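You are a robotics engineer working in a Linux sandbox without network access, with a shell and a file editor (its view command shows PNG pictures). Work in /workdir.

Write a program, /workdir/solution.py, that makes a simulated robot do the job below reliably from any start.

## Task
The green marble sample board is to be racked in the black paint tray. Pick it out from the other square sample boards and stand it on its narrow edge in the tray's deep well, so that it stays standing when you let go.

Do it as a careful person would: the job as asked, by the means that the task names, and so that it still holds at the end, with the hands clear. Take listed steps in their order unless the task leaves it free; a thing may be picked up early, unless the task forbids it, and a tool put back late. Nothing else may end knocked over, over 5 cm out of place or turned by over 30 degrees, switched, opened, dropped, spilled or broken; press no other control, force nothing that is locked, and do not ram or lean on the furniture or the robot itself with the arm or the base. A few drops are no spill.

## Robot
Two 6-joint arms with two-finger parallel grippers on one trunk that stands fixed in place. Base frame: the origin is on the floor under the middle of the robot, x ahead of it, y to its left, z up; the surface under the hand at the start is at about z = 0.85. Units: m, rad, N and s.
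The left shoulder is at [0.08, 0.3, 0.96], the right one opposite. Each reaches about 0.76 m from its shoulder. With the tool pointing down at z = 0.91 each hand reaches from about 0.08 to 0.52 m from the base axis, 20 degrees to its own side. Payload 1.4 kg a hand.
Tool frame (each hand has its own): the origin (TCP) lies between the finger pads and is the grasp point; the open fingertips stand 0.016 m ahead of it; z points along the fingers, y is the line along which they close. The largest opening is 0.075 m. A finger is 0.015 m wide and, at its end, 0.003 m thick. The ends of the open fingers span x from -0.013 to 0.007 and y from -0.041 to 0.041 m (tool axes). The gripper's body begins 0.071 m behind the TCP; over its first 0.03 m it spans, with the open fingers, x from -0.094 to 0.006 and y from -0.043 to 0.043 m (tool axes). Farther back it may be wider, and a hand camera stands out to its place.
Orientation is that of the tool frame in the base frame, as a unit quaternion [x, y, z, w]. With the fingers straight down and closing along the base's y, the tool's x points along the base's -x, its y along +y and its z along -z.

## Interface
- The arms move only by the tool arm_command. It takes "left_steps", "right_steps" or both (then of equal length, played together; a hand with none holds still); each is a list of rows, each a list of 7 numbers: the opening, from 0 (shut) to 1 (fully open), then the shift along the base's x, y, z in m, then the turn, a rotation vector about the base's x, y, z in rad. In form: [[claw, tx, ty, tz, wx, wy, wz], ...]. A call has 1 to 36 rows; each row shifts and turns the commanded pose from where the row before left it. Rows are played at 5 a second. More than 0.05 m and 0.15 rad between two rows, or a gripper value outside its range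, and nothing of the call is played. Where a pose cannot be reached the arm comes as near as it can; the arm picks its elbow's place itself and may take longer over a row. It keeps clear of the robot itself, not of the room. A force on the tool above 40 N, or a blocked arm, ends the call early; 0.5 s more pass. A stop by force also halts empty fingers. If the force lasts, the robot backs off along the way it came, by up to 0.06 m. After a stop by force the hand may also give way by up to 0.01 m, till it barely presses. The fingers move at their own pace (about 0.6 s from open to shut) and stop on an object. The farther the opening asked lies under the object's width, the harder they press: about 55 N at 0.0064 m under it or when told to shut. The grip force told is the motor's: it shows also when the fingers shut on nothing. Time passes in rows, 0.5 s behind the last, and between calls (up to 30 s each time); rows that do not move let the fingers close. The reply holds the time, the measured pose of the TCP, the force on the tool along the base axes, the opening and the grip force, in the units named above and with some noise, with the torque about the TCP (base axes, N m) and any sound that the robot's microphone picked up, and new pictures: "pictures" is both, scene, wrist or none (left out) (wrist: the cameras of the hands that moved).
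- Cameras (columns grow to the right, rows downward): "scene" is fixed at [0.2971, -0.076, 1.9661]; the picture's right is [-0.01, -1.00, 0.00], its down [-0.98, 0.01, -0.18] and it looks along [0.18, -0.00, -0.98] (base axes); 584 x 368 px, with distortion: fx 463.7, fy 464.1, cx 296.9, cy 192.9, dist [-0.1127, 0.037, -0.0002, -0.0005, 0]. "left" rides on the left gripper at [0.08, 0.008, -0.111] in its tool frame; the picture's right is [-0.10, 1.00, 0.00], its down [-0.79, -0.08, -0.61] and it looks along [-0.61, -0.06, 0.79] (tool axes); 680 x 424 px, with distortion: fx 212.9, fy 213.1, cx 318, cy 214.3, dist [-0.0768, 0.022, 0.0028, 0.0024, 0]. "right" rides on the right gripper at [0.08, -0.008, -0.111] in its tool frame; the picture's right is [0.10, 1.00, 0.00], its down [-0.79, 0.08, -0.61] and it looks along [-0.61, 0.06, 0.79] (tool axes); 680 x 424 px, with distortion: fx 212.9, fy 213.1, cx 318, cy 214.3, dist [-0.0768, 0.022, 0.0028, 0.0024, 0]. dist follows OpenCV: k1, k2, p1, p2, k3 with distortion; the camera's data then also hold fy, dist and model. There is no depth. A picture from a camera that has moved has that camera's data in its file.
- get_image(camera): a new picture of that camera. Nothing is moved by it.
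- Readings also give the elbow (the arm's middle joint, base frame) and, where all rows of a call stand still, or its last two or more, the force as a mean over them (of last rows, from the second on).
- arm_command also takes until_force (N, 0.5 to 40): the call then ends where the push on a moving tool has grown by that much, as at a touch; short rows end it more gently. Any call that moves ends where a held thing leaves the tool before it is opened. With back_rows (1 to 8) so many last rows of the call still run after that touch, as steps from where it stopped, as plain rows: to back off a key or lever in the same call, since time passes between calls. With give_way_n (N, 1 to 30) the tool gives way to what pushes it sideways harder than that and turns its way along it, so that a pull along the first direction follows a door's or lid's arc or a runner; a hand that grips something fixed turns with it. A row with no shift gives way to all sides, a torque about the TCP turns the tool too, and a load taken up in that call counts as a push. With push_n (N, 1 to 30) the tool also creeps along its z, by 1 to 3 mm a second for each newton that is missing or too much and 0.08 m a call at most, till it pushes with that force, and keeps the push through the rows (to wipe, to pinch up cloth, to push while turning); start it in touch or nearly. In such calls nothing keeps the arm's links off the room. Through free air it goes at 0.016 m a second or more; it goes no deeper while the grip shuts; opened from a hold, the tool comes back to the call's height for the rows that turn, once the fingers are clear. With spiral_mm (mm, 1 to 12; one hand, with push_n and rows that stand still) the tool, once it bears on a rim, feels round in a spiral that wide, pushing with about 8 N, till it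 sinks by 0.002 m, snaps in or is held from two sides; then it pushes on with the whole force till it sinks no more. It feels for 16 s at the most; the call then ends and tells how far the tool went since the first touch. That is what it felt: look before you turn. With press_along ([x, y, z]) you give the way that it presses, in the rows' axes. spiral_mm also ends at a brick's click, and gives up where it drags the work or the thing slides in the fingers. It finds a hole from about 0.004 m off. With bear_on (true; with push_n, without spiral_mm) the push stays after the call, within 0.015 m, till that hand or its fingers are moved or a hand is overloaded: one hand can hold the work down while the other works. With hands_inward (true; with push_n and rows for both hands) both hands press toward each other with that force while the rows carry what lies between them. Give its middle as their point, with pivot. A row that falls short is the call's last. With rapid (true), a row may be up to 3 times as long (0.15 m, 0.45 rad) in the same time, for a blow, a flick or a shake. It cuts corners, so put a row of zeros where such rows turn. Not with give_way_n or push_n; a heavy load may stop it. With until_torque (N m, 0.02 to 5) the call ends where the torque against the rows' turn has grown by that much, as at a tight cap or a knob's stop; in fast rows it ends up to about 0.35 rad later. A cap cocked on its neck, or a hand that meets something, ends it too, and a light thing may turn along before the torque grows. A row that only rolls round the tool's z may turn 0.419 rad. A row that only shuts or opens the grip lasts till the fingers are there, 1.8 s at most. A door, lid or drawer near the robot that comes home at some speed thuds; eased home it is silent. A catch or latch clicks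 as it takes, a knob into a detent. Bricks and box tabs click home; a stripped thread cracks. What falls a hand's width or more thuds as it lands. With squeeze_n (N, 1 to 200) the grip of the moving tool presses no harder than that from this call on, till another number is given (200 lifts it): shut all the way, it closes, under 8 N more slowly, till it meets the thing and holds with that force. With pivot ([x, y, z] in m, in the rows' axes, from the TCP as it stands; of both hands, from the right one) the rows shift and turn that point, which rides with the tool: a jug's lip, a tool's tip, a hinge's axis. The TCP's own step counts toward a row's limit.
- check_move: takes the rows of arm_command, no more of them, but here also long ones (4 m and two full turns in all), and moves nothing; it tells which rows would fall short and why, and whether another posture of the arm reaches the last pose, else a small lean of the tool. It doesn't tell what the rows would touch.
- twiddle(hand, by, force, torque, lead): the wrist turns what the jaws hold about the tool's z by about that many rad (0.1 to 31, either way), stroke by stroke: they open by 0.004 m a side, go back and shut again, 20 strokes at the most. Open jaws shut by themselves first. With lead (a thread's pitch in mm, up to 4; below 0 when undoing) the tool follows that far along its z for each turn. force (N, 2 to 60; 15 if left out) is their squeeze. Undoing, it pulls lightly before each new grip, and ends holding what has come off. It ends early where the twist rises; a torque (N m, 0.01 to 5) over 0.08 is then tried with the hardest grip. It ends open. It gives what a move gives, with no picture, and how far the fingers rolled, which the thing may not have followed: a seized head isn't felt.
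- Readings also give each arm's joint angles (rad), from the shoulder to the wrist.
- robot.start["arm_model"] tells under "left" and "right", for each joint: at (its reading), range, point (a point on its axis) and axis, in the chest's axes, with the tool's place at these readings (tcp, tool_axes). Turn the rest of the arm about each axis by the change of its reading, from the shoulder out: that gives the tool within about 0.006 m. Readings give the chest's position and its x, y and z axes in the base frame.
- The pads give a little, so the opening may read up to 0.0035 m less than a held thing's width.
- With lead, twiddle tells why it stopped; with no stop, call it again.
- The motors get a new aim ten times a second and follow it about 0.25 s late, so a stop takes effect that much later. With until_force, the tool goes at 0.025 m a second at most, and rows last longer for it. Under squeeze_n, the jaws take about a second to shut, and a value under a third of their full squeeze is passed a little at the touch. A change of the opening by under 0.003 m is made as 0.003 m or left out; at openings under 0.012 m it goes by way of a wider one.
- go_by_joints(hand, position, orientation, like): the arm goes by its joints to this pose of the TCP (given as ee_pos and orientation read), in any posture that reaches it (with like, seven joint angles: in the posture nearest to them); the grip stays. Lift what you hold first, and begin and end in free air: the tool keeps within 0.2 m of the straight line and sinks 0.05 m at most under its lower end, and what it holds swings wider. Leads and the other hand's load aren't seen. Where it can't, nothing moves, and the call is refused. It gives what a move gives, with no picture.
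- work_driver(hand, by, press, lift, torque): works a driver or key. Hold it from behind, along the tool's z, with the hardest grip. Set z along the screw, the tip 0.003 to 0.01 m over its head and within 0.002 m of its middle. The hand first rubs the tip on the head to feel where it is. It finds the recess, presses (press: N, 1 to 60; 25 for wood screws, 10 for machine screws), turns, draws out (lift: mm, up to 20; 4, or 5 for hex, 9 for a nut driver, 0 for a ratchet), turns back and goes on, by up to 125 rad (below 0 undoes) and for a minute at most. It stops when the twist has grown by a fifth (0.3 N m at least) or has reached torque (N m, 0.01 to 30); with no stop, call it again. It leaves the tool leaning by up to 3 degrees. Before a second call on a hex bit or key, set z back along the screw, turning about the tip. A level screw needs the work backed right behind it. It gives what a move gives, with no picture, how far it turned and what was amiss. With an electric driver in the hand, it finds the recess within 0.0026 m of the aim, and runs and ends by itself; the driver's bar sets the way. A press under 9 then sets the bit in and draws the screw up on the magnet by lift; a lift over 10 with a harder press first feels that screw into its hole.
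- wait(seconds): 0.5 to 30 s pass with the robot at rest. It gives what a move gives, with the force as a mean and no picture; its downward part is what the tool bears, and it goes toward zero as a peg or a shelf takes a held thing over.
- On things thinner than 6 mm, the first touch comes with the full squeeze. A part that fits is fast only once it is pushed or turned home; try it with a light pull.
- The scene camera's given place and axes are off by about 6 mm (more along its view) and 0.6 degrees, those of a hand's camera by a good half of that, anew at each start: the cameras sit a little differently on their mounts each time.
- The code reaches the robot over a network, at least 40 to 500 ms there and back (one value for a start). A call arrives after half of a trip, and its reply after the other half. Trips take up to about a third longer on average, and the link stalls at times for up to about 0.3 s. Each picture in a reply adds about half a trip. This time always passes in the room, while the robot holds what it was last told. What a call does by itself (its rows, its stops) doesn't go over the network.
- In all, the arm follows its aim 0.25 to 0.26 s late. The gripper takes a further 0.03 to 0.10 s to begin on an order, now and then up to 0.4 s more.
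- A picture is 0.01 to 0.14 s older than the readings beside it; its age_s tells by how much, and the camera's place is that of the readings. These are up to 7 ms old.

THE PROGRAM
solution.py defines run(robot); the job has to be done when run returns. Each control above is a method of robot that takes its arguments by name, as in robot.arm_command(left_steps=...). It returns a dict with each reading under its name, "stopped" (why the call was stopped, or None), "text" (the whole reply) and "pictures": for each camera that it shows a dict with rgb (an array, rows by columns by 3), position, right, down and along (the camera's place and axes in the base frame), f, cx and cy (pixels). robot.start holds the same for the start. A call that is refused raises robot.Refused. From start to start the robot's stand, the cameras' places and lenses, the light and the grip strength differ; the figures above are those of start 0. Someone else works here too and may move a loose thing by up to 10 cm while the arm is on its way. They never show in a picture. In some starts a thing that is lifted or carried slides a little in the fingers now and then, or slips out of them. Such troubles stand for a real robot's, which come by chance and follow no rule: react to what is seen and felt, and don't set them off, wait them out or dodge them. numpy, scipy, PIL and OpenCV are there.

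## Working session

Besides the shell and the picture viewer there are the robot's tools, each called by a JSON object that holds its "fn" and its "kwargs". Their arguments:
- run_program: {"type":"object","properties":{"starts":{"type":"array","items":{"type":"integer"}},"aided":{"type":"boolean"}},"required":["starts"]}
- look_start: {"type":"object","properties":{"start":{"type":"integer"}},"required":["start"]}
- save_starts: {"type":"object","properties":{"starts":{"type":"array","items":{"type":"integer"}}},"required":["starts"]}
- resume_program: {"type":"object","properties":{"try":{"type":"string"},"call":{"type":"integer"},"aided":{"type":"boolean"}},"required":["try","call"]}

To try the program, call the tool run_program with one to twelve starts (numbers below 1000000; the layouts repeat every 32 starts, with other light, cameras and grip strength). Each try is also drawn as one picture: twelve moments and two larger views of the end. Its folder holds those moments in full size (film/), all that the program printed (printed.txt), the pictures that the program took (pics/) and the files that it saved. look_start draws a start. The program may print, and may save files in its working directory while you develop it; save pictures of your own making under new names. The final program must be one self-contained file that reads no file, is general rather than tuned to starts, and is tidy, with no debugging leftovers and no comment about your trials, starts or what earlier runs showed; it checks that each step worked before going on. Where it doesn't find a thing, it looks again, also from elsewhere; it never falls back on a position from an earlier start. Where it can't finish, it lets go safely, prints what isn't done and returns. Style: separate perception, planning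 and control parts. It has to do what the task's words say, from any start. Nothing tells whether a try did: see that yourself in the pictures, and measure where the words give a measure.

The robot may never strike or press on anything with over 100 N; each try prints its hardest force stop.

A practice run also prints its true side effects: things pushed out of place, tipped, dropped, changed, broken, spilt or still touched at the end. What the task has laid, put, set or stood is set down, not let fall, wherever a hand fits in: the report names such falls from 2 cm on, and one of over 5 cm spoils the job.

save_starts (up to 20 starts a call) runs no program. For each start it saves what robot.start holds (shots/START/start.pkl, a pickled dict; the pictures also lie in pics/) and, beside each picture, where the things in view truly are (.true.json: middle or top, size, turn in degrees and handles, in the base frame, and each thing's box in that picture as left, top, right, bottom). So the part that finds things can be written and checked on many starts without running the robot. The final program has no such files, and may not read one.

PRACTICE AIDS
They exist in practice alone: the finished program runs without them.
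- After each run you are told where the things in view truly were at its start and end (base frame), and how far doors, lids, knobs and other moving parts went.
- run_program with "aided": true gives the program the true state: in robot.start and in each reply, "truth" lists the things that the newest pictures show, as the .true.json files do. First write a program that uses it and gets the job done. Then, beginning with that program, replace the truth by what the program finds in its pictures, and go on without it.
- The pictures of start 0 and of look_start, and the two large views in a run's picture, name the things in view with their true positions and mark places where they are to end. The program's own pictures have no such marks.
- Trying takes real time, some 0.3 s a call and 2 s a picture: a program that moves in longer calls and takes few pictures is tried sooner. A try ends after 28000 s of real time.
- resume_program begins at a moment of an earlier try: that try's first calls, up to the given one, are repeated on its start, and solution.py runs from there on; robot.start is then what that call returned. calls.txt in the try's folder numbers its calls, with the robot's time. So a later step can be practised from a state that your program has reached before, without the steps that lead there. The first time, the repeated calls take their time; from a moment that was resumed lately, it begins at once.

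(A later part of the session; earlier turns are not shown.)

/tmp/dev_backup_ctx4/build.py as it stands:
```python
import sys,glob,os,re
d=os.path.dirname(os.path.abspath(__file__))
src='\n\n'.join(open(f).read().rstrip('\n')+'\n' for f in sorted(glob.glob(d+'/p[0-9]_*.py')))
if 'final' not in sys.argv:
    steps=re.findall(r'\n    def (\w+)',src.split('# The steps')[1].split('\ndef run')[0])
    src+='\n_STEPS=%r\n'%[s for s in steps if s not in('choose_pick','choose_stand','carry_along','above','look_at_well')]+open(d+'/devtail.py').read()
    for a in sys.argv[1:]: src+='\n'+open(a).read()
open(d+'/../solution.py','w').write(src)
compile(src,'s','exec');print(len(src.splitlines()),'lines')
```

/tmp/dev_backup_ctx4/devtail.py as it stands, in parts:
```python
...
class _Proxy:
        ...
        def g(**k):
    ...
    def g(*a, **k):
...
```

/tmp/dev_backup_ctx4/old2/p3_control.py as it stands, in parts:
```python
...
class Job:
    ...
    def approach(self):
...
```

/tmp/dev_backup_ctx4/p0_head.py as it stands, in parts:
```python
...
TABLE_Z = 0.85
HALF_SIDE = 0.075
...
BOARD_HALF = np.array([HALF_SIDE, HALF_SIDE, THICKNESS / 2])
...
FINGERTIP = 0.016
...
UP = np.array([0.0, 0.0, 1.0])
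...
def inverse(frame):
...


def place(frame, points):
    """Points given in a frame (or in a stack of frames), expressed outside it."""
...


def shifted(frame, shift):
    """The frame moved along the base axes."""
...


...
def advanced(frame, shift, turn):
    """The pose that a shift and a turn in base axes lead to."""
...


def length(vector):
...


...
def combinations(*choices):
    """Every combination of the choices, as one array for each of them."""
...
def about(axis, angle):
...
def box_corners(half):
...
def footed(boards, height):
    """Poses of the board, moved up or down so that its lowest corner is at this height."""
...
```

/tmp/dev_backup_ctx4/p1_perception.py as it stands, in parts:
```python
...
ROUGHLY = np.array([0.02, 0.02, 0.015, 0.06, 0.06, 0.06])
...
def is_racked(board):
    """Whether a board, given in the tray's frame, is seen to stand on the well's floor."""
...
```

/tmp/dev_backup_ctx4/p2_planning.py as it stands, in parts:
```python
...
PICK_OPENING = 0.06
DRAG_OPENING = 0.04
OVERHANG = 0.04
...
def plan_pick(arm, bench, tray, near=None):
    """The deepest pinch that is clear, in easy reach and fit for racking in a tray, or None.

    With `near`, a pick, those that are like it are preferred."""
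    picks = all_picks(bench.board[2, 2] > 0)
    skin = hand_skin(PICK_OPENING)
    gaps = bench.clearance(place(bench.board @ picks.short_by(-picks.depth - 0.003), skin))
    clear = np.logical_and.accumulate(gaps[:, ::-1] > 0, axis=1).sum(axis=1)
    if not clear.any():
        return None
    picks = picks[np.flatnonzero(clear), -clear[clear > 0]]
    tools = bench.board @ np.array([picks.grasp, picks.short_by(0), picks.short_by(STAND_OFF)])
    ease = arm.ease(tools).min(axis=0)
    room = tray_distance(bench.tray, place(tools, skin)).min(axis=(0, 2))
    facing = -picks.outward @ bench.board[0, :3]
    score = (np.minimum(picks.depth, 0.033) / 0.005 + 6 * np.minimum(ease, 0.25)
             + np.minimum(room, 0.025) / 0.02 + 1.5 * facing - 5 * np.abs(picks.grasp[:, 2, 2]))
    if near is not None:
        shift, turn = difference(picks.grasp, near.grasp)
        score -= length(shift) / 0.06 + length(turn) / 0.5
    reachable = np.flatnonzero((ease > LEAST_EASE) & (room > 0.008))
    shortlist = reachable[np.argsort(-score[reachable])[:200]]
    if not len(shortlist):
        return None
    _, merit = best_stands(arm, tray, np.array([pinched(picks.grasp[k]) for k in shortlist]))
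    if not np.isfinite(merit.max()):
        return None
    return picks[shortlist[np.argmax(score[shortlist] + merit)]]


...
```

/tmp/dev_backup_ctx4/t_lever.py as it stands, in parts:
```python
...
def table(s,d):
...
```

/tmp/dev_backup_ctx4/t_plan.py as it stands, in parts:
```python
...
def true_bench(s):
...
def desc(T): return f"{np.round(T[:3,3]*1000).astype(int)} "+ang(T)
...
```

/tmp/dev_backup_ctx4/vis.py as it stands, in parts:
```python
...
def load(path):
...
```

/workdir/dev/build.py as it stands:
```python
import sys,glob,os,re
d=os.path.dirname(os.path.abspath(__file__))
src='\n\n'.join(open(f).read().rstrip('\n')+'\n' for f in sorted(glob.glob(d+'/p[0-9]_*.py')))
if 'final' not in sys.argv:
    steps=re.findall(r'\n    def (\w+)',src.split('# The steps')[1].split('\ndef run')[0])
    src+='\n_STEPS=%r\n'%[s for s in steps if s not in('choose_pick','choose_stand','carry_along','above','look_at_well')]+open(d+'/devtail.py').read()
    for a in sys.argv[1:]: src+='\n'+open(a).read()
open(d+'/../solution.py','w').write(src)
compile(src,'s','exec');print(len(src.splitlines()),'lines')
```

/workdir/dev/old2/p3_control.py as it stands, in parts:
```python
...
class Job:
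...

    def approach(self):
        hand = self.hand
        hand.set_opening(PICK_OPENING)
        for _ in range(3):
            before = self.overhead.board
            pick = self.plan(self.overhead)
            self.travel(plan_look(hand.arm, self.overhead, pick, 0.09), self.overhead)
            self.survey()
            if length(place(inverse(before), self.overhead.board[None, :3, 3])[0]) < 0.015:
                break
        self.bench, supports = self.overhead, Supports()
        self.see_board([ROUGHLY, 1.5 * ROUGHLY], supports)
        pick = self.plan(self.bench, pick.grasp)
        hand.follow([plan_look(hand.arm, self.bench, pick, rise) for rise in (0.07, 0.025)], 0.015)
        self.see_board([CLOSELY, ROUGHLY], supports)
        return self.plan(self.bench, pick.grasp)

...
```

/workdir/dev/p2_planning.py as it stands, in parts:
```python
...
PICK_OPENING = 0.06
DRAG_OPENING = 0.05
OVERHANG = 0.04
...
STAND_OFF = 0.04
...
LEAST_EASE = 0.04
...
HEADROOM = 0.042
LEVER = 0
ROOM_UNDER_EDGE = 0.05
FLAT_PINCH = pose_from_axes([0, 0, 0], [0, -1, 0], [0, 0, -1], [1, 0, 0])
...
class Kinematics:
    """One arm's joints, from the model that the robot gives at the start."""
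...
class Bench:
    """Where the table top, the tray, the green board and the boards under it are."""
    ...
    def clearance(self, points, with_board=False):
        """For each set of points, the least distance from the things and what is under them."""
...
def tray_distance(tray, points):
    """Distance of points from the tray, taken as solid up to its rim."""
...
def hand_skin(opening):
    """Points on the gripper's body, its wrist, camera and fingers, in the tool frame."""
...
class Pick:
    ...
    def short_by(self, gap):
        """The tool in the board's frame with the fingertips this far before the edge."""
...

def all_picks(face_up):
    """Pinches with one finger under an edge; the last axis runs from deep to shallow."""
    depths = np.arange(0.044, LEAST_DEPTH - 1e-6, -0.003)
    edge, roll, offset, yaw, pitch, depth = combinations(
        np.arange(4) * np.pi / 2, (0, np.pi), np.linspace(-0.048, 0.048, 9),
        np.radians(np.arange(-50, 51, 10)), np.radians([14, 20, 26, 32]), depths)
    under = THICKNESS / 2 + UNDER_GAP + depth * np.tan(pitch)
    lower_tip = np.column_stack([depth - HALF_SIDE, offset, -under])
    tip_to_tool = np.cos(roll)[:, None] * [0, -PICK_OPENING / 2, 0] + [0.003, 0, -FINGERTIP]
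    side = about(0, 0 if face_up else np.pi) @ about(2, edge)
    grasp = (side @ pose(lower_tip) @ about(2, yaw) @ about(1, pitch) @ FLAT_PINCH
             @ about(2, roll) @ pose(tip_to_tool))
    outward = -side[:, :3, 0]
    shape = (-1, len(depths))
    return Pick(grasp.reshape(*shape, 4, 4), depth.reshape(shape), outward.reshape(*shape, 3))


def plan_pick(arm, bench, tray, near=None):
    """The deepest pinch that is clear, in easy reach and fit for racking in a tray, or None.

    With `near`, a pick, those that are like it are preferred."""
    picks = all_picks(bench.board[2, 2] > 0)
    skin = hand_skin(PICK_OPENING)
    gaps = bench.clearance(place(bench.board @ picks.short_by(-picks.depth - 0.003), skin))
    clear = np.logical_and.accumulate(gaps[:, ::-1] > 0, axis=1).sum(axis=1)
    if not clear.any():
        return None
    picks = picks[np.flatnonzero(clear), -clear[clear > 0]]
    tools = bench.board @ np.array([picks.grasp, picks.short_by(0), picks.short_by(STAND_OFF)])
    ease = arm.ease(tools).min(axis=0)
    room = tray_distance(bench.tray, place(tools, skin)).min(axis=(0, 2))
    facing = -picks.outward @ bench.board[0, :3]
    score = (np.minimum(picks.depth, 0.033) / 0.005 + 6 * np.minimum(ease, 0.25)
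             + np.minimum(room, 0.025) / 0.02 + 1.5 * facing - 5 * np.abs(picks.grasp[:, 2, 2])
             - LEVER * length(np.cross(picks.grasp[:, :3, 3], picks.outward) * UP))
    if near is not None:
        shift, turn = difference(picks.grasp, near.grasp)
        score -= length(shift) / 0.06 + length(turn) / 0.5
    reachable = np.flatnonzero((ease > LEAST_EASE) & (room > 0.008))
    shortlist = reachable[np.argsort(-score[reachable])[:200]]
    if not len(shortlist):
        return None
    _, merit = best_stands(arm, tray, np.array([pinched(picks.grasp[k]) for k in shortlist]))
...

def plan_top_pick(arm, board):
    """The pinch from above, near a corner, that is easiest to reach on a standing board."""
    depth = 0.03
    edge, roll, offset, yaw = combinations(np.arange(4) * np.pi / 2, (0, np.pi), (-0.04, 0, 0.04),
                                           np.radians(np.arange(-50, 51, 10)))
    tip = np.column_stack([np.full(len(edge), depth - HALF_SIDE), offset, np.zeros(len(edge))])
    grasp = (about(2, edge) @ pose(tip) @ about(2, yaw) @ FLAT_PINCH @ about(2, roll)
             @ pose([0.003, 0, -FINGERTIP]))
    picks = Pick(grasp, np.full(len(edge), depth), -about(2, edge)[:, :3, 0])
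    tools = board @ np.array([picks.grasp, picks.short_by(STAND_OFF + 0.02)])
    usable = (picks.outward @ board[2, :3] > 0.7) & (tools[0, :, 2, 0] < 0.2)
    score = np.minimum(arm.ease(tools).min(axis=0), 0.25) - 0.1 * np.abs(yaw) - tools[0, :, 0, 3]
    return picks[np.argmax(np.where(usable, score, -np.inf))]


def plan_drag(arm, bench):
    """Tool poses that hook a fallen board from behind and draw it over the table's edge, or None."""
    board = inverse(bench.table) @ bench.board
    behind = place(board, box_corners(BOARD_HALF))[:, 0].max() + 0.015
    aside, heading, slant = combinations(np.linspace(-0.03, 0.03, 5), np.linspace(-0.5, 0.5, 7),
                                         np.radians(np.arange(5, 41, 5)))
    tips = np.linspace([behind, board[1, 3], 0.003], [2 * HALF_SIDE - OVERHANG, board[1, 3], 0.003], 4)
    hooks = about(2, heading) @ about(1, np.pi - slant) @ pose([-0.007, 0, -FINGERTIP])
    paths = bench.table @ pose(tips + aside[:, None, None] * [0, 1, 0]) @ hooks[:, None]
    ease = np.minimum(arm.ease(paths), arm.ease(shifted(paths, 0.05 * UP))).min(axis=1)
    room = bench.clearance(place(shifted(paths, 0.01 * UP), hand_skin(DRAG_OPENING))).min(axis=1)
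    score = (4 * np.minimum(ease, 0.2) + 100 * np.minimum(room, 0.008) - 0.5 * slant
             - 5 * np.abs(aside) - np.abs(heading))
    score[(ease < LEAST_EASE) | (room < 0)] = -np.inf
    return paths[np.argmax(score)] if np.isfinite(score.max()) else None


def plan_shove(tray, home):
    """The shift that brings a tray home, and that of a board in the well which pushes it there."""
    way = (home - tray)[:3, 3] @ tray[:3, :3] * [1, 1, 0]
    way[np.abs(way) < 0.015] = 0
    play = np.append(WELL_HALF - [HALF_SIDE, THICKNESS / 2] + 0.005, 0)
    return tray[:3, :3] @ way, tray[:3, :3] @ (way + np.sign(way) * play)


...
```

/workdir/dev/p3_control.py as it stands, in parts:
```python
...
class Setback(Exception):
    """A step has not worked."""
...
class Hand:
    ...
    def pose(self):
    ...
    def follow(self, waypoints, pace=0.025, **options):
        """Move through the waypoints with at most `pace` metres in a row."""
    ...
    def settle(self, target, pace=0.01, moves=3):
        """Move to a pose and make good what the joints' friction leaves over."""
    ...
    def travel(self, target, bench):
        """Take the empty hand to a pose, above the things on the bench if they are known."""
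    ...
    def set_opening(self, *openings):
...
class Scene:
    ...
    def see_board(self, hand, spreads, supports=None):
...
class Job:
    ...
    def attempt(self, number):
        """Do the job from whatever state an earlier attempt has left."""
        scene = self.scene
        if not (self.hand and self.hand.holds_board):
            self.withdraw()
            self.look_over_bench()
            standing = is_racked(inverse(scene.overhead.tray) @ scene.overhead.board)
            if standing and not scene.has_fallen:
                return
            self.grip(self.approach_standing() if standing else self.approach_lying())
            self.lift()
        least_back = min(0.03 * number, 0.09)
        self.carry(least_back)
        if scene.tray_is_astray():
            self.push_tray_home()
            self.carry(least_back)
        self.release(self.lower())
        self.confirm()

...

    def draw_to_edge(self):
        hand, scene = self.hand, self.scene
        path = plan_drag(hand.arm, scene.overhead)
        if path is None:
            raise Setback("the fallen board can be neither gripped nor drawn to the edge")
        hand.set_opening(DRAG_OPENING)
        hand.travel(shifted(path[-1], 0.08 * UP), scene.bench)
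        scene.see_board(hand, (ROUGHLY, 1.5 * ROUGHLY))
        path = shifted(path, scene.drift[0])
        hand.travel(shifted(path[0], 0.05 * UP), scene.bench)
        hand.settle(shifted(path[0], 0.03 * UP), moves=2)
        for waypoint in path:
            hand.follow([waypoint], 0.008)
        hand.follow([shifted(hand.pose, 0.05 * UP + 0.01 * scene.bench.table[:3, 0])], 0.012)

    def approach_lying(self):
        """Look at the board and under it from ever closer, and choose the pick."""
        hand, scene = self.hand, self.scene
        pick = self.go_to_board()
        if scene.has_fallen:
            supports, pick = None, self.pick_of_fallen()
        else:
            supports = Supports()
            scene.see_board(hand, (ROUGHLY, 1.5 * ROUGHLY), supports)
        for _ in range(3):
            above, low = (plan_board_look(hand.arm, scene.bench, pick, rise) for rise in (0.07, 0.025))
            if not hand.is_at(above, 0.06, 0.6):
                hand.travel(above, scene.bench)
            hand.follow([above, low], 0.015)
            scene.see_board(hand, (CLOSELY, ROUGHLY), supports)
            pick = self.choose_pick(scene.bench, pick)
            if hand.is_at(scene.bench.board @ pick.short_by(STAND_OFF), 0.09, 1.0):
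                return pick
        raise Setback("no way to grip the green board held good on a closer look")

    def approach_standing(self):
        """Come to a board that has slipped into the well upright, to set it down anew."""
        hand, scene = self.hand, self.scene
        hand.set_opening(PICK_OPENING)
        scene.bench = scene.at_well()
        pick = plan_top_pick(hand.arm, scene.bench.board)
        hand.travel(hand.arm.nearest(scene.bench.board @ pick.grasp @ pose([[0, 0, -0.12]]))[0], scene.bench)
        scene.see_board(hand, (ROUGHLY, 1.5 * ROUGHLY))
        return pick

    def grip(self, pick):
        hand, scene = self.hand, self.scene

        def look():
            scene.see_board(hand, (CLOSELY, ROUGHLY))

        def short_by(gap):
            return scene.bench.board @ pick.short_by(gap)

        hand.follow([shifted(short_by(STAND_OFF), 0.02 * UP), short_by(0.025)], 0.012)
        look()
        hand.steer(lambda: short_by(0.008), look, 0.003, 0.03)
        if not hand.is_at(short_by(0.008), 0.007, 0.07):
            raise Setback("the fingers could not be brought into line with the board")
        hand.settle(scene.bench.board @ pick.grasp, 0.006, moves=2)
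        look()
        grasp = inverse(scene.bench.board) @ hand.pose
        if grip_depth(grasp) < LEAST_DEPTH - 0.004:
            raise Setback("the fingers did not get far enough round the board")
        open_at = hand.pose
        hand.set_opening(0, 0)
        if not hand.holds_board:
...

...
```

View /tmp/m.png

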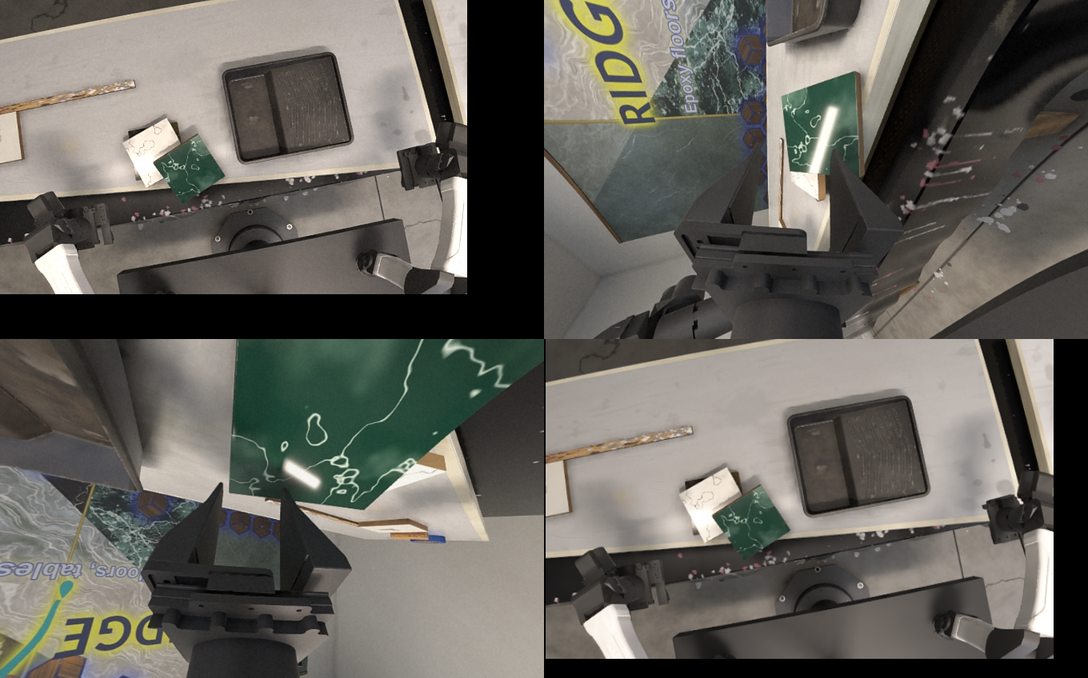

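```bash
cd /workdir/dev; python3 - <<'E'
p=open('p2_planning.py').read()
p=p.replace(''' - 5 * np.abs(picks.grasp[:, 2, 2])
             - LEVER * length(np.cross(picks.grasp[:, :3, 3], picks.outward) * UP))''',''' - 5 * np.abs(picks.grasp[:, 2, 2]))''').replace('LEVER = 0\n','')
open('p2_planning.py','w').write(p)
E
grep -c LEVER p2_planning.py
cat > x_spots.py <<'E'
_SPOTS=[4,5,6,7,8,9,10,11,12,13,14,15,16,17,18]
ATTEMPTS=1
E
cat > falls.py <<'E'
import glob,re,sys,json,numpy as np
for a in sys.argv[1:]:
  rows=[]
  for d in glob.glob(f'/workdir/runs/{a}_start*'):
    L=open(d+'/log.txt').read()
    if 'DROP' not in L: print(d,'no drop'); continue
    pre,post=L.split('!! DROP at ');k=int(post.split()[0]);first=post.split('== approach')[0]
    def last(n,t):
        m=re.findall(r'T %s (\[.*?\]) (\S+) (\S+) (\[.*?\])'%n,t)[-1]; return np.array(json.loads(m[0])),float(m[1]),int(m[2]),json.loads(m[3])
    t0=last('paint',pre);t1=last('paint',pre+first);g=last('green',pre+first);g0=last('green',pre);w0=last('white',pre);w1=last('white',pre+first)
    mm=lambda v:np.round(v*1000).astype(int).tolist()
    rows.append((k,f"{d.split('/')[-1]} spot {k} from {mm(g0[0]-t0[0])} t{g0[2]} -> in tray frame {mm(g[0]-t1[0])} yaw{g[1]:.0f} tilt{g[2]} z{g[3]} tray moved {mm(t1[0]-t0[0])[:2]} {t1[1]-t0[1]:.0f} white {mm(w1[0]-w0[0])[:2]}"))
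  for r in sorted(rows): print(r[1])
E
python3 build.py x_drop.py x_spots.py
```

```text
0
1544 lines
```

{"fn": "run_program", "kwargs": {"starts": [150,151,152,153,154,155,156,157,158,159,160,161], "aided": true}}

```text
start 150: the program ran to its end; ended at 54 s after 34 calls; force stops 0; side effects: none; picture: runs/021_start150/film.png
truly, at the start (base frame, m): green marble sample middle [0.41, 0.15, 0.895], turned -90.0 degrees; paint tray middle [0.5, -0.25, 0.882], turned -90.0 degrees; white marble sample middle [0.44, 0.15, 0.877], turned -75.0 degrees; black marble sample middle [0.45, 0.15, 0.859], turned -90.0 degrees; long stirring stick middle [0.67, 0.45, 0.854], turned -90.0 degrees; rough sample board middle [0.58, 0.64, 0.859], turned -90.0 degrees
truly, at the end (base frame, m): green marble sample middle [0.487, -0.137, 0.896], turned 180.0 degrees; paint tray middle [0.505, -0.241, 0.882], turned -90.0 degrees; white marble sample middle [0.44, 0.15, 0.877], turned -75.0 degrees; black marble sample middle [0.45, 0.15, 0.859], turned -90.0 degrees; rough sample board middle [0.58, 0.64, 0.859], turned -90.0 degrees; long stirring stick middle [0.67, 0.45, 0.854], turned -90.0 degrees
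Attempt 1: dropped.
Not done: the green board has not been stood in the tray's well.

start 151: the program ran to its end; ended at 54 s after 33 calls; force stops 0; side effects: none; picture: runs/021_start151/film.png
truly, at the start (base frame, m): green marble sample middle [0.46, 0.1, 0.895], turned -90.0 degrees; paint tray middle [0.55, -0.3, 0.882], turned -90.0 degrees; white marble sample middle [0.49, 0.1, 0.877], turned -75.0 degrees; black marble sample middle [0.5, 0.1, 0.859], turned -90.0 degrees; long stirring stick middle [0.72, 0.4, 0.854], turned -90.0 degrees; rough sample board middle [0.63, 0.59, 0.859], turned -90.0 degrees
truly, at the end (base frame, m): green marble sample middle [0.52, -0.066, 0.859], turned -89.0 degrees; paint tray middle [0.55, -0.305, 0.882], turned -89.0 degrees; white marble sample middle [0.494, 0.104, 0.877], turned -74.0 degrees; black marble sample middle [0.5, 0.1, 0.859], turned -90.0 degrees; rough sample board middle [0.63, 0.59, 0.859], turned -90.0 degrees
Attempt 1: dropped.
Not done: the green board has not been stood in the tray's well.

start 152: the program ran to its end; ended at 76 s after 37 calls; force stops 0; side effects: none; picture: runs/021_start152/film.png
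truly, at the start (base frame, m): green marble sample middle [0.41, 0.1, 0.895], turned -90.0 degrees; paint tray middle [0.5, -0.3, 0.882], turned -90.0 degrees; white marble sample middle [0.44, 0.1, 0.877], turned -75.0 degrees; black marble sample middle [0.45, 0.1, 0.859], turned -90.0 degrees; long stirring stick middle [0.67, 0.4, 0.854], turned -90.0 degrees; rough sample board middle [0.58, 0.59, 0.859], turned -90.0 degrees
truly, at the end (base frame, m): green marble sample middle [0.492, -0.084, 0.899], turned -162.0 degrees; paint tray middle [0.499, -0.31, 0.882], turned -89.0 degrees; rough sample board middle [0.58, 0.59, 0.859], turned -90.0 degrees; white marble sample middle [0.441, 0.1, 0.877], turned -75.0 degrees; black marble sample middle [0.45, 0.1, 0.859], turned -90.0 degrees; long stirring stick middle [0.67, 0.4, 0.854], turned -90.0 degrees
Attempt 1: dropped.
Not done: the green board has not been stood in the tray's well.

start 153: the program ran to its end; ended at 57 s after 34 calls; force stops 0; side effects: none; picture: runs/021_start153/film.png
truly, at the start (base frame, m): green marble sample middle [0.41, 0.15, 0.895], turned -90.0 degrees; paint tray middle [0.5, -0.25, 0.882], turned -90.0 degrees; white marble sample middle [0.44, 0.15, 0.877], turned -75.0 degrees; black marble sample middle [0.45, 0.15, 0.859], turned -90.0 degrees; long stirring stick middle [0.67, 0.45, 0.854], turned -90.0 degrees; rough sample board middle [0.58, 0.64, 0.859], turned -90.0 degrees
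truly, at the end (base frame, m): green marble sample middle [0.504, 0.043, 0.884], turned -113.0 degrees; paint tray middle [0.5, -0.25, 0.882], turned -90.0 degrees; white marble sample middle [0.441, 0.15, 0.877], turned -74.0 degrees; black marble sample middle [0.45, 0.15, 0.859], turned -90.0 degrees; rough sample board middle [0.58, 0.64, 0.859], turned -90.0 degrees; long stirring stick middle [0.67, 0.45, 0.854], turned -90.0 degrees
Attempt 1: dropped.
Not done: the green board has not been stood in the tray's well.

start 154: the program ran to its end; ended at 57 s after 34 calls; force stops 0; side effects: none; picture: runs/021_start154/film.png
truly, at the start (base frame, m): green marble sample middle [0.41, 0.1, 0.895], turned -90.0 degrees; paint tray middle [0.5, -0.3, 0.882], turned -90.0 degrees; white marble sample middle [0.44, 0.1, 0.877], turned -75.0 degrees; black marble sample middle [0.45, 0.1, 0.859], turned -90.0 degrees; long stirring stick middle [0.67, 0.4, 0.854], turned -90.0 degrees; rough sample board middle [0.58, 0.59, 0.859], turned -90.0 degrees
truly, at the end (base frame, m): green marble sample middle [0.541, -0.012, 0.88], turned 99.0 degrees; paint tray middle [0.5, -0.3, 0.882], turned -90.0 degrees; white marble sample middle [0.439, 0.1, 0.877], turned -75.0 degrees; black marble sample middle [0.45, 0.1, 0.859], turned -90.0 degrees; rough sample board middle [0.58, 0.59, 0.859], turned -90.0 degrees; long stirring stick middle [0.67, 0.4, 0.854], turned -90.0 degrees
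Attempt 1: dropped.
Not done: the green board has not been stood in the tray's well.

start 155: the program ran to its end; ended at 64 s after 42 calls; force stops 0; side effects: none; picture: runs/021_start155/film.png
truly, at the start (base frame, m): green marble sample middle [0.41, 0.15, 0.895], turned -90.0 degrees; paint tray middle [0.5, -0.25, 0.882], turned -90.0 degrees; white marble sample middle [0.44, 0.15, 0.877], turned -75.0 degrees; black marble sample middle [0.45, 0.15, 0.859], turned -90.0 degrees; long stirring stick middle [0.67, 0.45, 0.854], turned -90.0 degrees; rough sample board middle [0.58, 0.64, 0.859], turned -90.0 degrees
truly, at the end (base frame, m): green marble sample middle [0.497, -0.17, 0.929], turned 153.0 degrees; paint tray middle [0.506, -0.256, 0.882], turned -89.0 degrees; white marble sample middle [0.44, 0.15, 0.877], turned -75.0 degrees; black marble sample middle [0.45, 0.15, 0.859], turned -90.0 degrees; rough sample board middle [0.58, 0.64, 0.859], turned -90.0 degrees; long stirring stick middle [0.67, 0.45, 0.854], turned -90.0 degrees
Attempt 1: dropped.
Not done: the green board has not been stood in the tray's well.

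start 156: the program ran to its end; ended at 69 s after 35 calls; force stops 0; side effects: sample green was dropped, not set down; picture: runs/021_start156/film.png
truly, at the start (base frame, m): green marble sample middle [0.41, 0.15, 0.895], turned -90.0 degrees; paint tray middle [0.5, -0.25, 0.882], turned -90.0 degrees; white marble sample middle [0.44, 0.15, 0.877], turned -75.0 degrees; black marble sample middle [0.45, 0.15, 0.859], turned -90.0 degrees; long stirring stick middle [0.67, 0.45, 0.854], turned -90.0 degrees; rough sample board middle [0.58, 0.64, 0.859], turned -90.0 degrees
truly, at the end (base frame, m): green marble sample middle [0.528, -0.197, 0.881], turned -164.0 degrees; paint tray middle [0.507, -0.248, 0.882], turned -91.0 degrees; white marble sample middle [0.446, 0.15, 0.877], turned -73.0 degrees; black marble sample middle [0.45, 0.15, 0.859], turned -90.0 degrees; rough sample board middle [0.58, 0.64, 0.859], turned -90.0 degrees; long stirring stick middle [0.67, 0.45, 0.854], turned -90.0 degrees
Attempt 1: dropped.
Not done: the green board has not been stood in the tray's well.

start 157: the program ran to its end; ended at 67 s after 35 calls; force stops 0; side effects: none; picture: runs/021_start157/film.png
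truly, at the start (base frame, m): green marble sample middle [0.41, 0.15, 0.895], turned -90.0 degrees; paint tray middle [0.5, -0.25, 0.882], turned -90.0 degrees; white marble sample middle [0.44, 0.15, 0.877], turned -75.0 degrees; black marble sample middle [0.45, 0.15, 0.859], turned -90.0 degrees; long stirring stick middle [0.67, 0.45, 0.854], turned -90.0 degrees; rough sample board middle [0.58, 0.64, 0.859], turned -90.0 degrees
truly, at the end (base frame, m): green marble sample middle [0.479, -0.144, 0.896], turned 176.0 degrees; paint tray middle [0.499, -0.249, 0.882], turned -94.0 degrees; white marble sample middle [0.44, 0.15, 0.877], turned -75.0 degrees; black marble sample middle [0.45, 0.15, 0.859], turned -90.0 degrees; rough sample board middle [0.58, 0.64, 0.859], turned -90.0 degrees; long stirring stick middle [0.67, 0.45, 0.854], turned -90.0 degrees
Attempt 1: dropped.
Not done: the green board has not been stood in the tray's well.

start 158: the program ran to its end; ended at 58 s after 34 calls; force stops 0; side effects: none; picture: runs/021_start158/film.png
truly, at the start (base frame, m): green marble sample middle [0.41, 0.15, 0.895], turned -90.0 degrees; paint tray middle [0.5, -0.25, 0.882], turned -90.0 degrees; white marble sample middle [0.44, 0.15, 0.877], turned -75.0 degrees; black marble sample middle [0.45, 0.15, 0.859], turned -90.0 degrees; long stirring stick middle [0.67, 0.45, 0.854], turned -90.0 degrees; rough sample board middle [0.58, 0.64, 0.859], turned -90.0 degrees
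truly, at the end (base frame, m): green marble sample middle [0.429, -0.256, 0.889], turned 177.0 degrees; paint tray middle [0.47, -0.255, 0.882], turned -86.0 degrees; white marble sample middle [0.44, 0.15, 0.877], turned -75.0 degrees; black marble sample middle [0.45, 0.15, 0.859], turned -90.0 degrees; rough sample board middle [0.58, 0.64, 0.859], turned -90.0 degrees; long stirring stick middle [0.67, 0.45, 0.854], turned -90.0 degrees
Attempt 1: dropped.
Not done: the green board has not been stood in the tray's well.

start 159: the program ran to its end; ended at 65 s after 34 calls; force stops 0; side effects: paint tray was pushed out of place; picture: runs/021_start159/film.png
truly, at the start (base frame, m): green marble sample middle [0.41, 0.15, 0.895], turned -90.0 degrees; paint tray middle [0.5, -0.25, 0.882], turned -90.0 degrees; white marble sample middle [0.44, 0.15, 0.877], turned -75.0 degrees; black marble sample middle [0.45, 0.15, 0.859], turned -90.0 degrees; long stirring stick middle [0.67, 0.45, 0.854], turned -90.0 degrees; rough sample board middle [0.58, 0.64, 0.859], turned -90.0 degrees
truly, at the end (base frame, m): green marble sample middle [0.428, -0.223, 0.888], turned -143.0 degrees; paint tray middle [0.453, -0.23, 0.882], turned -82.0 degrees; white marble sample middle [0.44, 0.15, 0.877], turned -75.0 degrees; black marble sample middle [0.45, 0.15, 0.859], turned -90.0 degrees; rough sample board middle [0.58, 0.64, 0.859], turned -90.0 degrees; long stirring stick middle [0.67, 0.45, 0.854], turned -90.0 degrees
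Attempt 1: dropped.
Not done: the green board has not been stood in the tray's well.

start 160: the program ran to its end; ended at 57 s after 32 calls; force stops 0; side effects: none; picture: runs/021_start160/film.png
truly, at the start (base frame, m): green marble sample middle [0.51, 0.1, 0.895], turned -90.0 degrees; paint tray middle [0.6, -0.3, 0.882], turned -90.0 degrees; white marble sample middle [0.54, 0.1, 0.877], turned -75.0 degrees; black marble sample middle [0.55, 0.1, 0.859], turned -90.0 degrees; long stirring stick middle [0.77, 0.4, 0.854], turned -90.0 degrees; rough sample board middle [0.68, 0.59, 0.859], turned -90.0 degrees
truly, at the end (base frame, m): green marble sample middle [0.558, -0.004, 0.884], turned 105.0 degrees; paint tray middle [0.604, -0.309, 0.882], turned -92.0 degrees; white marble sample middle [0.54, 0.101, 0.877], turned -75.0 degrees; black marble sample middle [0.55, 0.1, 0.859], turned -90.0 degrees
Attempt 1: dropped.
Not done: the green board has not been stood in the tray's well.

start 161: the program ran to its end; ended at 67 s after 44 calls; force stops 0; side effects: none; picture: runs/021_start161/film.png
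truly, at the start (base frame, m): green marble sample middle [0.41, 0.2, 0.895], turned -90.0 degrees; paint tray middle [0.5, -0.2, 0.882], turned -90.0 degrees; white marble sample middle [0.44, 0.2, 0.877], turned -75.0 degrees; black marble sample middle [0.45, 0.2, 0.859], turned -90.0 degrees; long stirring stick middle [0.67, 0.5, 0.854], turned -90.0 degrees; rough sample board middle [0.58, 0.69, 0.859], turned -90.0 degrees
truly, at the end (base frame, m): green marble sample middle [0.528, -0.114, 0.929], turned -180.0 degrees; paint tray middle [0.498, -0.201, 0.882], turned -90.0 degrees; white marble sample middle [0.44, 0.2, 0.877], turned -75.0 degrees; black marble sample middle [0.45, 0.2, 0.859], turned -90.0 degrees; rough sample board middle [0.58, 0.69, 0.859], turned -90.0 degrees; long stirring stick middle [0.67, 0.5, 0.854], turned -90.0 degrees
Attempt 1: dropped.
Not done: the green board has not been stood in the tray's well.
```

```bash
cd /workdir; python3 dev/falls.py 021
```

```text
021_start153 spot 6 from [-1, 281, 98] t12 -> in tray frame [4, 293, 2] yaw-113 tilt14 z[0.85, 0.918] tray moved [0, 0] 0 white [0, 0]
021_start151 spot 7 from [-17, 251, 105] t14 -> in tray frame [-30, 239, -23] yaw-89 tilt0 z[0.85, 0.868] tray moved [0, -5] 1 white [0, 3]
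021_start154 spot 8 from [14, 235, 106] t20 -> in tray frame [41, 288, -2] yaw99 tilt165 z[0.85, 0.909] tray moved [0, 0] 0 white [-1, 0]
021_start160 spot 8 from [3, 235, 101] t18 -> in tray frame [-46, 305, 2] yaw105 tilt160 z[0.85, 0.918] tray moved [4, -9] -2 white [0, 1]
021_start150 spot 10 from [-26, 202, 139] t31 -> in tray frame [-18, 104, 14] yaw180 tilt27 z[0.854, 0.938] tray moved [5, 9] 0 white [0, 0]
021_start152 spot 12 from [-12, 157, 149] t46 -> in tray frame [-8, 225, 17] yaw-162 tilt25 z[0.85, 0.948] tray moved [-1, -10] 1 white [0, 0]
021_start157 spot 13 from [-13, 119, 150] t54 -> in tray frame [-20, 105, 14] yaw176 tilt27 z[0.854, 0.938] tray moved [-1, 1] -4 white [0, 0]
021_start155 spot 14 from [0, 98, 169] t60 -> in tray frame [-9, 86, 47] yaw153 tilt90 z[0.854, 1.004] tray moved [6, -6] 1 white [0, 0]
021_start158 spot 15 from [-6, 88, 170] t68 -> in tray frame [-41, -1, 7] yaw177 tilt172 z[0.868, 0.91] tray moved [-30, -5] 4 white [0, 0]
021_start159 spot 16 from [-18, 108, 158] t72 -> in tray frame [-25, 7, 6] yaw-143 tilt172 z[0.864, 0.911] tray moved [-47, 20] 8 white [0, 0]
021_start156 spot 17 from [-25, 108, 178] t79 -> in tray frame [21, 51, -1] yaw-164 tilt169 z[0.854, 0.907] tray moved [7, 2] -1 white [0, 0]
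021_start161 spot 18 from [-11, 83, 159] t91 -> in tray frame [30, 87, 47] yaw-180 tilt90 z[0.854, 1.004] tray moved [-2, -1] 0 white [0, 0]
```

```bash
cd /workdir; for s in 155 161 156; do echo "--- $s"; grep -c . runs/021_start$s/calls.txt; sed -n '/DROP/,$p' runs/021_start$s/log.txt | grep -v '    fit' | head -14 | cut -c1-150; done
```

```text
--- 155
42
!! DROP at 14
  #36 t56.8 r n4 cmd[0 0 0][0. 0. 0.] p[ 0.4412 -0.1533  1.1045] w0.0226 g0.1 F[-2.4, -1.4, -1.8] 
      T green [0.497, -0.17, 0.929] 153.0 90 [0.854, 1.004]
      T paint [0.506, -0.256, 0.882] -89.0 0 [0.85, 0.915]
  #37 t57.8 r n1 cmd[0 0 0][0. 0. 0.] p[ 0.4418 -0.1525  1.1071] w0.0397 g0.0 F[-2.4, -2.3, -3.4] 
  #38 t58.8 r n2 cmd[-14   2  14][0. 0. 0.] p[ 0.4354 -0.1518  1.1146] w0.0397 g0.0 F[2.0, 0.4, -2.4] 
  #39 t59.8 r n1 cmd[0 0 0][0. 0. 0.] p[ 0.4345 -0.1512  1.1169] w0.0 g42.4 F[0.7, -0.5, -2.1] 
!! setback dropped
== put_back
== withdraw
  #40 t62.0 r n8 cmd[-63  12  64][0. 0. 0.] p[ 0.3704 -0.1403  1.187 ] w0.0 g42.3 F[-3.2, -7.1, -9.4] 
  #41 wait {'seconds': 1.5}
  #42 get_image {'camera': 'scene'}
--- 161
44
!! DROP at 18
  #38 t59.5 r n4 cmd[0 0 0][0. 0. 0.] p[ 0.429  -0.1129  1.1111] w0.0226 g0.1 F[0.6, 0.7, -1.6] 
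      T green [0.528, -0.114, 0.929] -180.0 90 [0.854, 1.004]
      T paint [0.498, -0.201, 0.882] -90.0 0 [0.85, 0.915]
  #39 t60.5 r n1 cmd[0 0 0][0. 0. 0.] p[ 0.4306 -0.112   1.1141] w0.0398 g0.1 F[2.9, 2.4, 1.8] 
  #40 t61.6 r n2 cmd[-12   0  16][0. 0. 0.] p[ 0.4201 -0.1146  1.1296] w0.0398 g0.1 F[-4.8, -4.0, -6.0] 
  #41 t62.6 r n1 cmd[0 0 0][0. 0. 0.] p[ 0.4198 -0.114   1.1306] w0.0 g44.1 F[3.6, 2.1, 2.8] 
!! setback dropped
== put_back
== withdraw
  #42 t64.2 r n8 cmd[-55  -1  71][0. 0. 0.] p[ 0.3877 -0.1157  1.1724] w0.0 g43.8 F[-1.4, -2.0, -3.7]  right hand out of reach, approached as far as t
  #43 wait {'seconds': 1.5}
  #44 get_image {'camera': 'scene'}
--- 156
35
!! DROP at 17
  #29 t61.0 r n4 cmd[0 0 0][0. 0. 0.] p[ 0.4328 -0.1392  1.106 ] w0.0226 g0.0 F[0.3, 1.2, -2.1] 
      T green [0.528, -0.197, 0.881] -164.0 169 [0.854, 0.907]
      T paint [0.507, -0.248, 0.882] -91.0 0 [0.85, 0.915]
  #30 t62.3 r n1 cmd[0 0 0][0. 0. 0.] p[ 0.4345 -0.1389  1.1083] w0.0398 g0.0 F[3.0, 1.6, 1.1] 
  #31 t63.6 r n2 cmd[-11   1  17][0. 0. 0.] p[ 0.4251 -0.1398  1.1302] w0.0398 g0.0 F[-2.4, -3.0, -4.3] 
  #32 t64.9 r n1 cmd[0 0 0][0. 0. 0.] p[ 0.4241 -0.14    1.1307] w0.0 g43.8 F[-2.6, -3.9, -4.9] 
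!! setback dropped
== put_back
== withdraw
  #33 t66.2 r n8 cmd[-51   6  74][0. 0. 0.] p[ 0.4151 -0.1399  1.1434] w0.0 g43.9 F[-3.4, -3.8, -5.5]  right hand out of reach, approached as far as t
  #34 wait {'seconds': 1.5}
  #35 get_image {'camera': 'scene'}
```

```bash
cd /workdir/dev; python3 - <<'E'
p=open('p2_planning.py').read()
a=p.index('def plan_top_pick(');b=p.index('def plan_shove(')
p=p[:a]+'''def plan_drag(arm, bench):
    """Tool poses that hook a fallen board from behind and draw it to the table's edge, or None."""
    board = inverse(bench.table) @ bench.board
    far_side = place(board, box_corners(BOARD_HALF))[:, 0].max()
    gap, aside, heading, slant = combinations(
        (0.012, 0.025), np.linspace(-0.045, 0.045, 7), np.linspace(-0.5, 0.5, 7),
        np.radians(np.arange(10, 41, 5)))
    inward = np.linspace(far_side + gap, 2 * HALF_SIDE - OVERHANG, 4).T
    tips = inward[..., None] * [1, 0, 0] + (board[1, 3] + aside)[:, None, None] * [0, 1, 0]
    hooks = about(2, heading) @ about(1, np.pi - slant) @ pose([-0.007, 0, -FINGERTIP])
    paths = bench.table @ pose(tips + 0.003 * UP) @ hooks[:, None]
    skins = place(shifted(paths, 0.008 * UP), hand_skin(DRAG_OPENING))
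    room = np.minimum(bench.clearance(skins).min(axis=1), bench.clearance(skins[:, 0], True))
    ease = np.minimum(arm.ease(paths[:, 0]), arm.ease(shifted(paths[:, 0], 0.05 * UP)))
    score = (4 * np.minimum(ease, 0.2) + 150 * np.minimum(room, 0.008) - 0.5 * slant
             - 15 * np.abs(aside) - np.abs(heading))
    score[(ease < LEAST_EASE) | (room < 0)] = -np.inf
    return paths[np.argmax(score)] if np.isfinite(score.max()) else None


'''+p[b:]
p=p.replace('DRAG_OPENING = 0.05','DRAG_OPENING = 0.04')
open('p2_planning.py','w').write(p)
c=open('p3_control.py').read()
a=c.index('    def draw_to_edge(');b=c.index('    def approach_lying(')
c=c[:a]+'''    def draw_to_edge(self):
        hand, scene = self.hand, self.scene
        path = plan_drag(hand.arm, scene.overhead)
        if path is None:
            raise Setback("the fallen board can be neither gripped nor drawn to the edge")
        inward = scene.overhead.table[:3, 0]
        hand.set_opening(DRAG_OPENING)
        hand.travel(shifted(path[0], 0.08 * UP - 0.11 * inward), scene.bench)
        scene.see_board(hand, (ROUGHLY, 1.5 * ROUGHLY))
        path = shifted(path, scene.drift[0])
        hand.settle(shifted(path[0], 0.06 * UP), moves=2)
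        for waypoint in path:
            hand.follow([waypoint], 0.008)
        hand.follow([shifted(hand.pose, 0.06 * UP + 0.015 * inward)], 0.012)

'''+c[b:]
a=c.index('    def approach_standing(');b=c.index('    def grip(')
c=c[:a]+c[b:]
c=c.replace('''            standing = is_racked(inverse(scene.overhead.tray) @ scene.overhead.board)
            if standing and not scene.has_fallen:
                return
            self.grip(self.approach_standing() if standing else self.approach_lying())
''','''            if is_racked(inverse(scene.overhead.tray) @ scene.overhead.board):
                return
            self.grip(self.approach())
''').replace('def approach_lying(','def approach(')
open('p3_control.py','w').write(c)
E
cat > t_drag.py <<'E'
from t_plan import *
def lean(c,yaw,tilt,way):
    return footed(advanced(pose(c,np.radians(yaw)*UP),0,np.radians(tilt)*np.array([np.cos(way),np.sin(way),0])),TABLE_Z)
for s in (5,2,0):
    st=pickle.load(open(f'../shots/{s}/start.pkl','rb'));arm=Kinematics(st,'right');b=true_bench(s)
    for dx,dy,yaw,tilt,ty in ((0.063,-0.21,0,0,-0.085),(0.06,-0.166,0,0,-0.005),(0.094,-0.107,-23,14,0),(0.13,-0.112,9,15,0),(0.048,-0.104,15,20,0),(0.082,-0.184,18,-25,-0.01),(-0.03,-0.09,22,24,0)):
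        B=lean([b.board[0,3]+dx,b.board[1,3]+dy,0.859],yaw,tilt,np.radians(yaw))
        b2=Bench(b.table,shifted(b.tray,[0,ty,0]),B,b.others);t0=time.time()
        p=plan_drag(arm,b2);t1=time.time();k=plan_pick(arm,b2,b2.tray)
        print(s,B[:2,3],tilt,None if p is None else (desc(p[0]),(p[-1]-p[0])[0,3].round(3),(p[0]-B)[1,3].round(3)),k and (desc(k.grasp),k.depth.round(3)),round(t1-t0,1))
E
python3 t_drag.py | sed 's/np.float64//g'
```

```text
5 [ 0.473 -0.11 ] 0 ('[ 566 -120  870] yaw-6 pitch65', (-0.142), (-0.01)) None 0.3
5 [ 0.47  -0.066] 0 ('[562 -75 870] yaw-16 pitch60', (-0.135), (-0.009)) None 0.3
5 [ 0.504 -0.007] 14 ('[615 -49 870] yaw-6 pitch55', (-0.186), (-0.042)) None 0.2
5 [ 0.54  -0.012] 15 ('[648 -55 870] yaw13 pitch50', (-0.221), (-0.043)) None 0.2
5 [ 0.458 -0.004] 20 ('[561 -45 870] yaw-6 pitch60', (-0.13), (-0.041)) None 0.2
5 [ 0.492 -0.084] -25 ('[601 -80 870] yaw-6 pitch60', (-0.174), (0.004)) None 0.2
5 [0.38 0.01] 24 ('[489 -32 870] yaw-6 pitch70', (-0.055), (-0.042)) ('[-39  52   8] yaw-50 pitch14', (0.044)) 0.2
2 [0.523 0.04 ] 0 ('[611  14 870] yaw13 pitch50', (-0.142), (-0.026)) None 0.2
2 [0.52  0.084] 0 None None 0.2
2 [0.554 0.143] 14 None None 0.2
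2 [0.59  0.138] 15 None None 0.2
2 [0.508 0.146] 20 None None 0.2
2 [0.542 0.066] -25 None None 0.2
2 [0.43 0.16] 24 ('[532 102 870] yaw23 pitch50', (-0.055), (-0.058)) ('[-39  15   8] yaw-40 pitch14', (0.044)) 0.2
0 [ 0.573 -0.11 ] 0 ('[ 662 -120  870] yaw4 pitch50', (-0.142), (-0.01)) None 0.2
0 [ 0.57  -0.066] 0 None None 0.2
0 [ 0.604 -0.007] 14 None None 0.2
0 [ 0.64  -0.012] 15 None None 0.2
0 [ 0.558 -0.004] 20 None None 0.2
0 [ 0.592 -0.084] -25 None None 0.2
0 [0.48 0.01] 24 ('[598 -34 870] yaw13 pitch55', (-0.068), (-0.044)) ('[-39  16   8] yaw-50 pitch14', (0.044)) 0.2
```

```bash
cd /workdir/dev; cat > t_lean.py <<'E'
from t_plan import *
def lean(c,yaw,tilt,way):
    return footed(advanced(pose(c,np.radians(yaw)*UP),0,np.radians(tilt)*np.array([np.cos(way),np.sin(way),0])),TABLE_Z)
def picks_for(pitches):
    import inspect
    src=open('p2_planning.py').read(); a=src.index('def all_picks'); b=src.index('def plan_pick')
    g=dict(globals()); exec(src[a:b].replace('[14, 20, 26, 32]',str(pitches)),g); return g['all_picks']
for pitches in ([14,20,26,32],[14,24,34,44]):
  print(pitches)
  for s in (5,2):
    st=pickle.load(open(f'../shots/{s}/start.pkl','rb'));arm=Kinematics(st,'right');b=true_bench(s)
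    for dx,dy,yaw,tilt,ty in ((0.054,-0.107,-23,14,0),(0.09,-0.112,9,15,0),(0.018,-0.104,15,20,0),(0.062,-0.184,18,-25,-0.01)):
        B=lean([b.board[0,3]+dx,b.board[1,3]+dy,0.859],yaw,tilt,np.radians(yaw))
        bench=Bench(b.table,shifted(b.tray,[0,ty,0]),B,b.others)
        picks=picks_for(pitches)(True); skin=hand_skin(PICK_OPENING)
        gaps=bench.clearance(place(bench.board@picks.short_by(-picks.depth-0.003),skin))
        clear=np.logical_and.accumulate(gaps[:,::-1]>0,axis=1).sum(axis=1)
        picks=picks[np.flatnonzero(clear),-clear[clear>0]]
        if not clear.any(): print(s,tilt,'none clear');continue
        tools=bench.board@np.array([picks.grasp,picks.short_by(0),picks.short_by(STAND_OFF)])
        ease=arm.ease(tools).min(axis=0); room=tray_distance(bench.tray,place(tools,skin)).min(axis=(0,2))
        ok=(ease>LEAST_EASE)&(room>0.008)
        edges=np.round(picks.outward[:,:2]).astype(int)
        print(s,tilt,{tuple(e.tolist()):(int((edges==e).all(1).sum()),int(((edges==e).all(1)&(ease>LEAST_EASE)).sum()),int(((edges==e).all(1)&ok).sum()),picks.depth[(edges==e).all(1)&ok].max(initial=0).round(3).item()) for e in np.unique(edges,axis=0)})
E
python3 t_lean.py
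```

```text
[14, 20, 26, 32]
5 14 {(0, 1): (53, 0, 0, 0.0), (1, 0): (125, 0, 0, 0.0)}
5 15 {(-1, 0): (8, 0, 0, 0.0), (0, 1): (20, 0, 0, 0.0), (1, 0): (206, 0, 0, 0.0)}
5 20 {(-1, 0): (330, 203, 181, 0.041), (0, 1): (76, 6, 6, 0.044), (1, 0): (3, 0, 0, 0.0)}
5 -25 {(-1, 0): (14, 10, 1, 0.017), (1, 0): (266, 0, 0, 0.0)}
2 14 {(0, 1): (53, 0, 0, 0.0), (1, 0): (125, 0, 0, 0.0)}
2 15 {(-1, 0): (8, 0, 0, 0.0), (0, 1): (20, 0, 0, 0.0), (1, 0): (206, 0, 0, 0.0)}
2 20 {(-1, 0): (330, 161, 135, 0.041), (0, 1): (76, 0, 0, 0.0), (1, 0): (3, 0, 0, 0.0)}
2 -25 {(-1, 0): (14, 8, 0, 0.0), (1, 0): (266, 0, 0, 0.0)}
[14, 24, 34, 44]
5 14 {(0, 1): (47, 0, 0, 0.0), (1, 0): (146, 0, 0, 0.0)}
5 15 {(-1, 0): (18, 3, 0, 0.0), (0, 1): (22, 0, 0, 0.0), (1, 0): (233, 0, 0, 0.0)}
5 20 {(-1, 0): (334, 206, 169, 0.041), (0, 1): (74, 6, 6, 0.044), (1, 0): (2, 0, 0, 0.0)}
5 -25 {(-1, 0): (33, 22, 2, 0.017), (0, -1): (1, 0, 0, 0.0), (1, 0): (306, 0, 0, 0.0)}
2 14 {(0, 1): (47, 0, 0, 0.0), (1, 0): (146, 0, 0, 0.0)}
2 15 {(-1, 0): (18, 2, 0, 0.0), (0, 1): (22, 0, 0, 0.0), (1, 0): (233, 0, 0, 0.0)}
2 20 {(-1, 0): (334, 163, 123, 0.041), (0, 1): (74, 0, 0, 0.0), (1, 0): (2, 0, 0, 0.0)}
2 -25 {(-1, 0): (33, 21, 1, 0.017), (0, -1): (1, 0, 0, 0.0), (1, 0): (306, 0, 0, 0.0)}
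```

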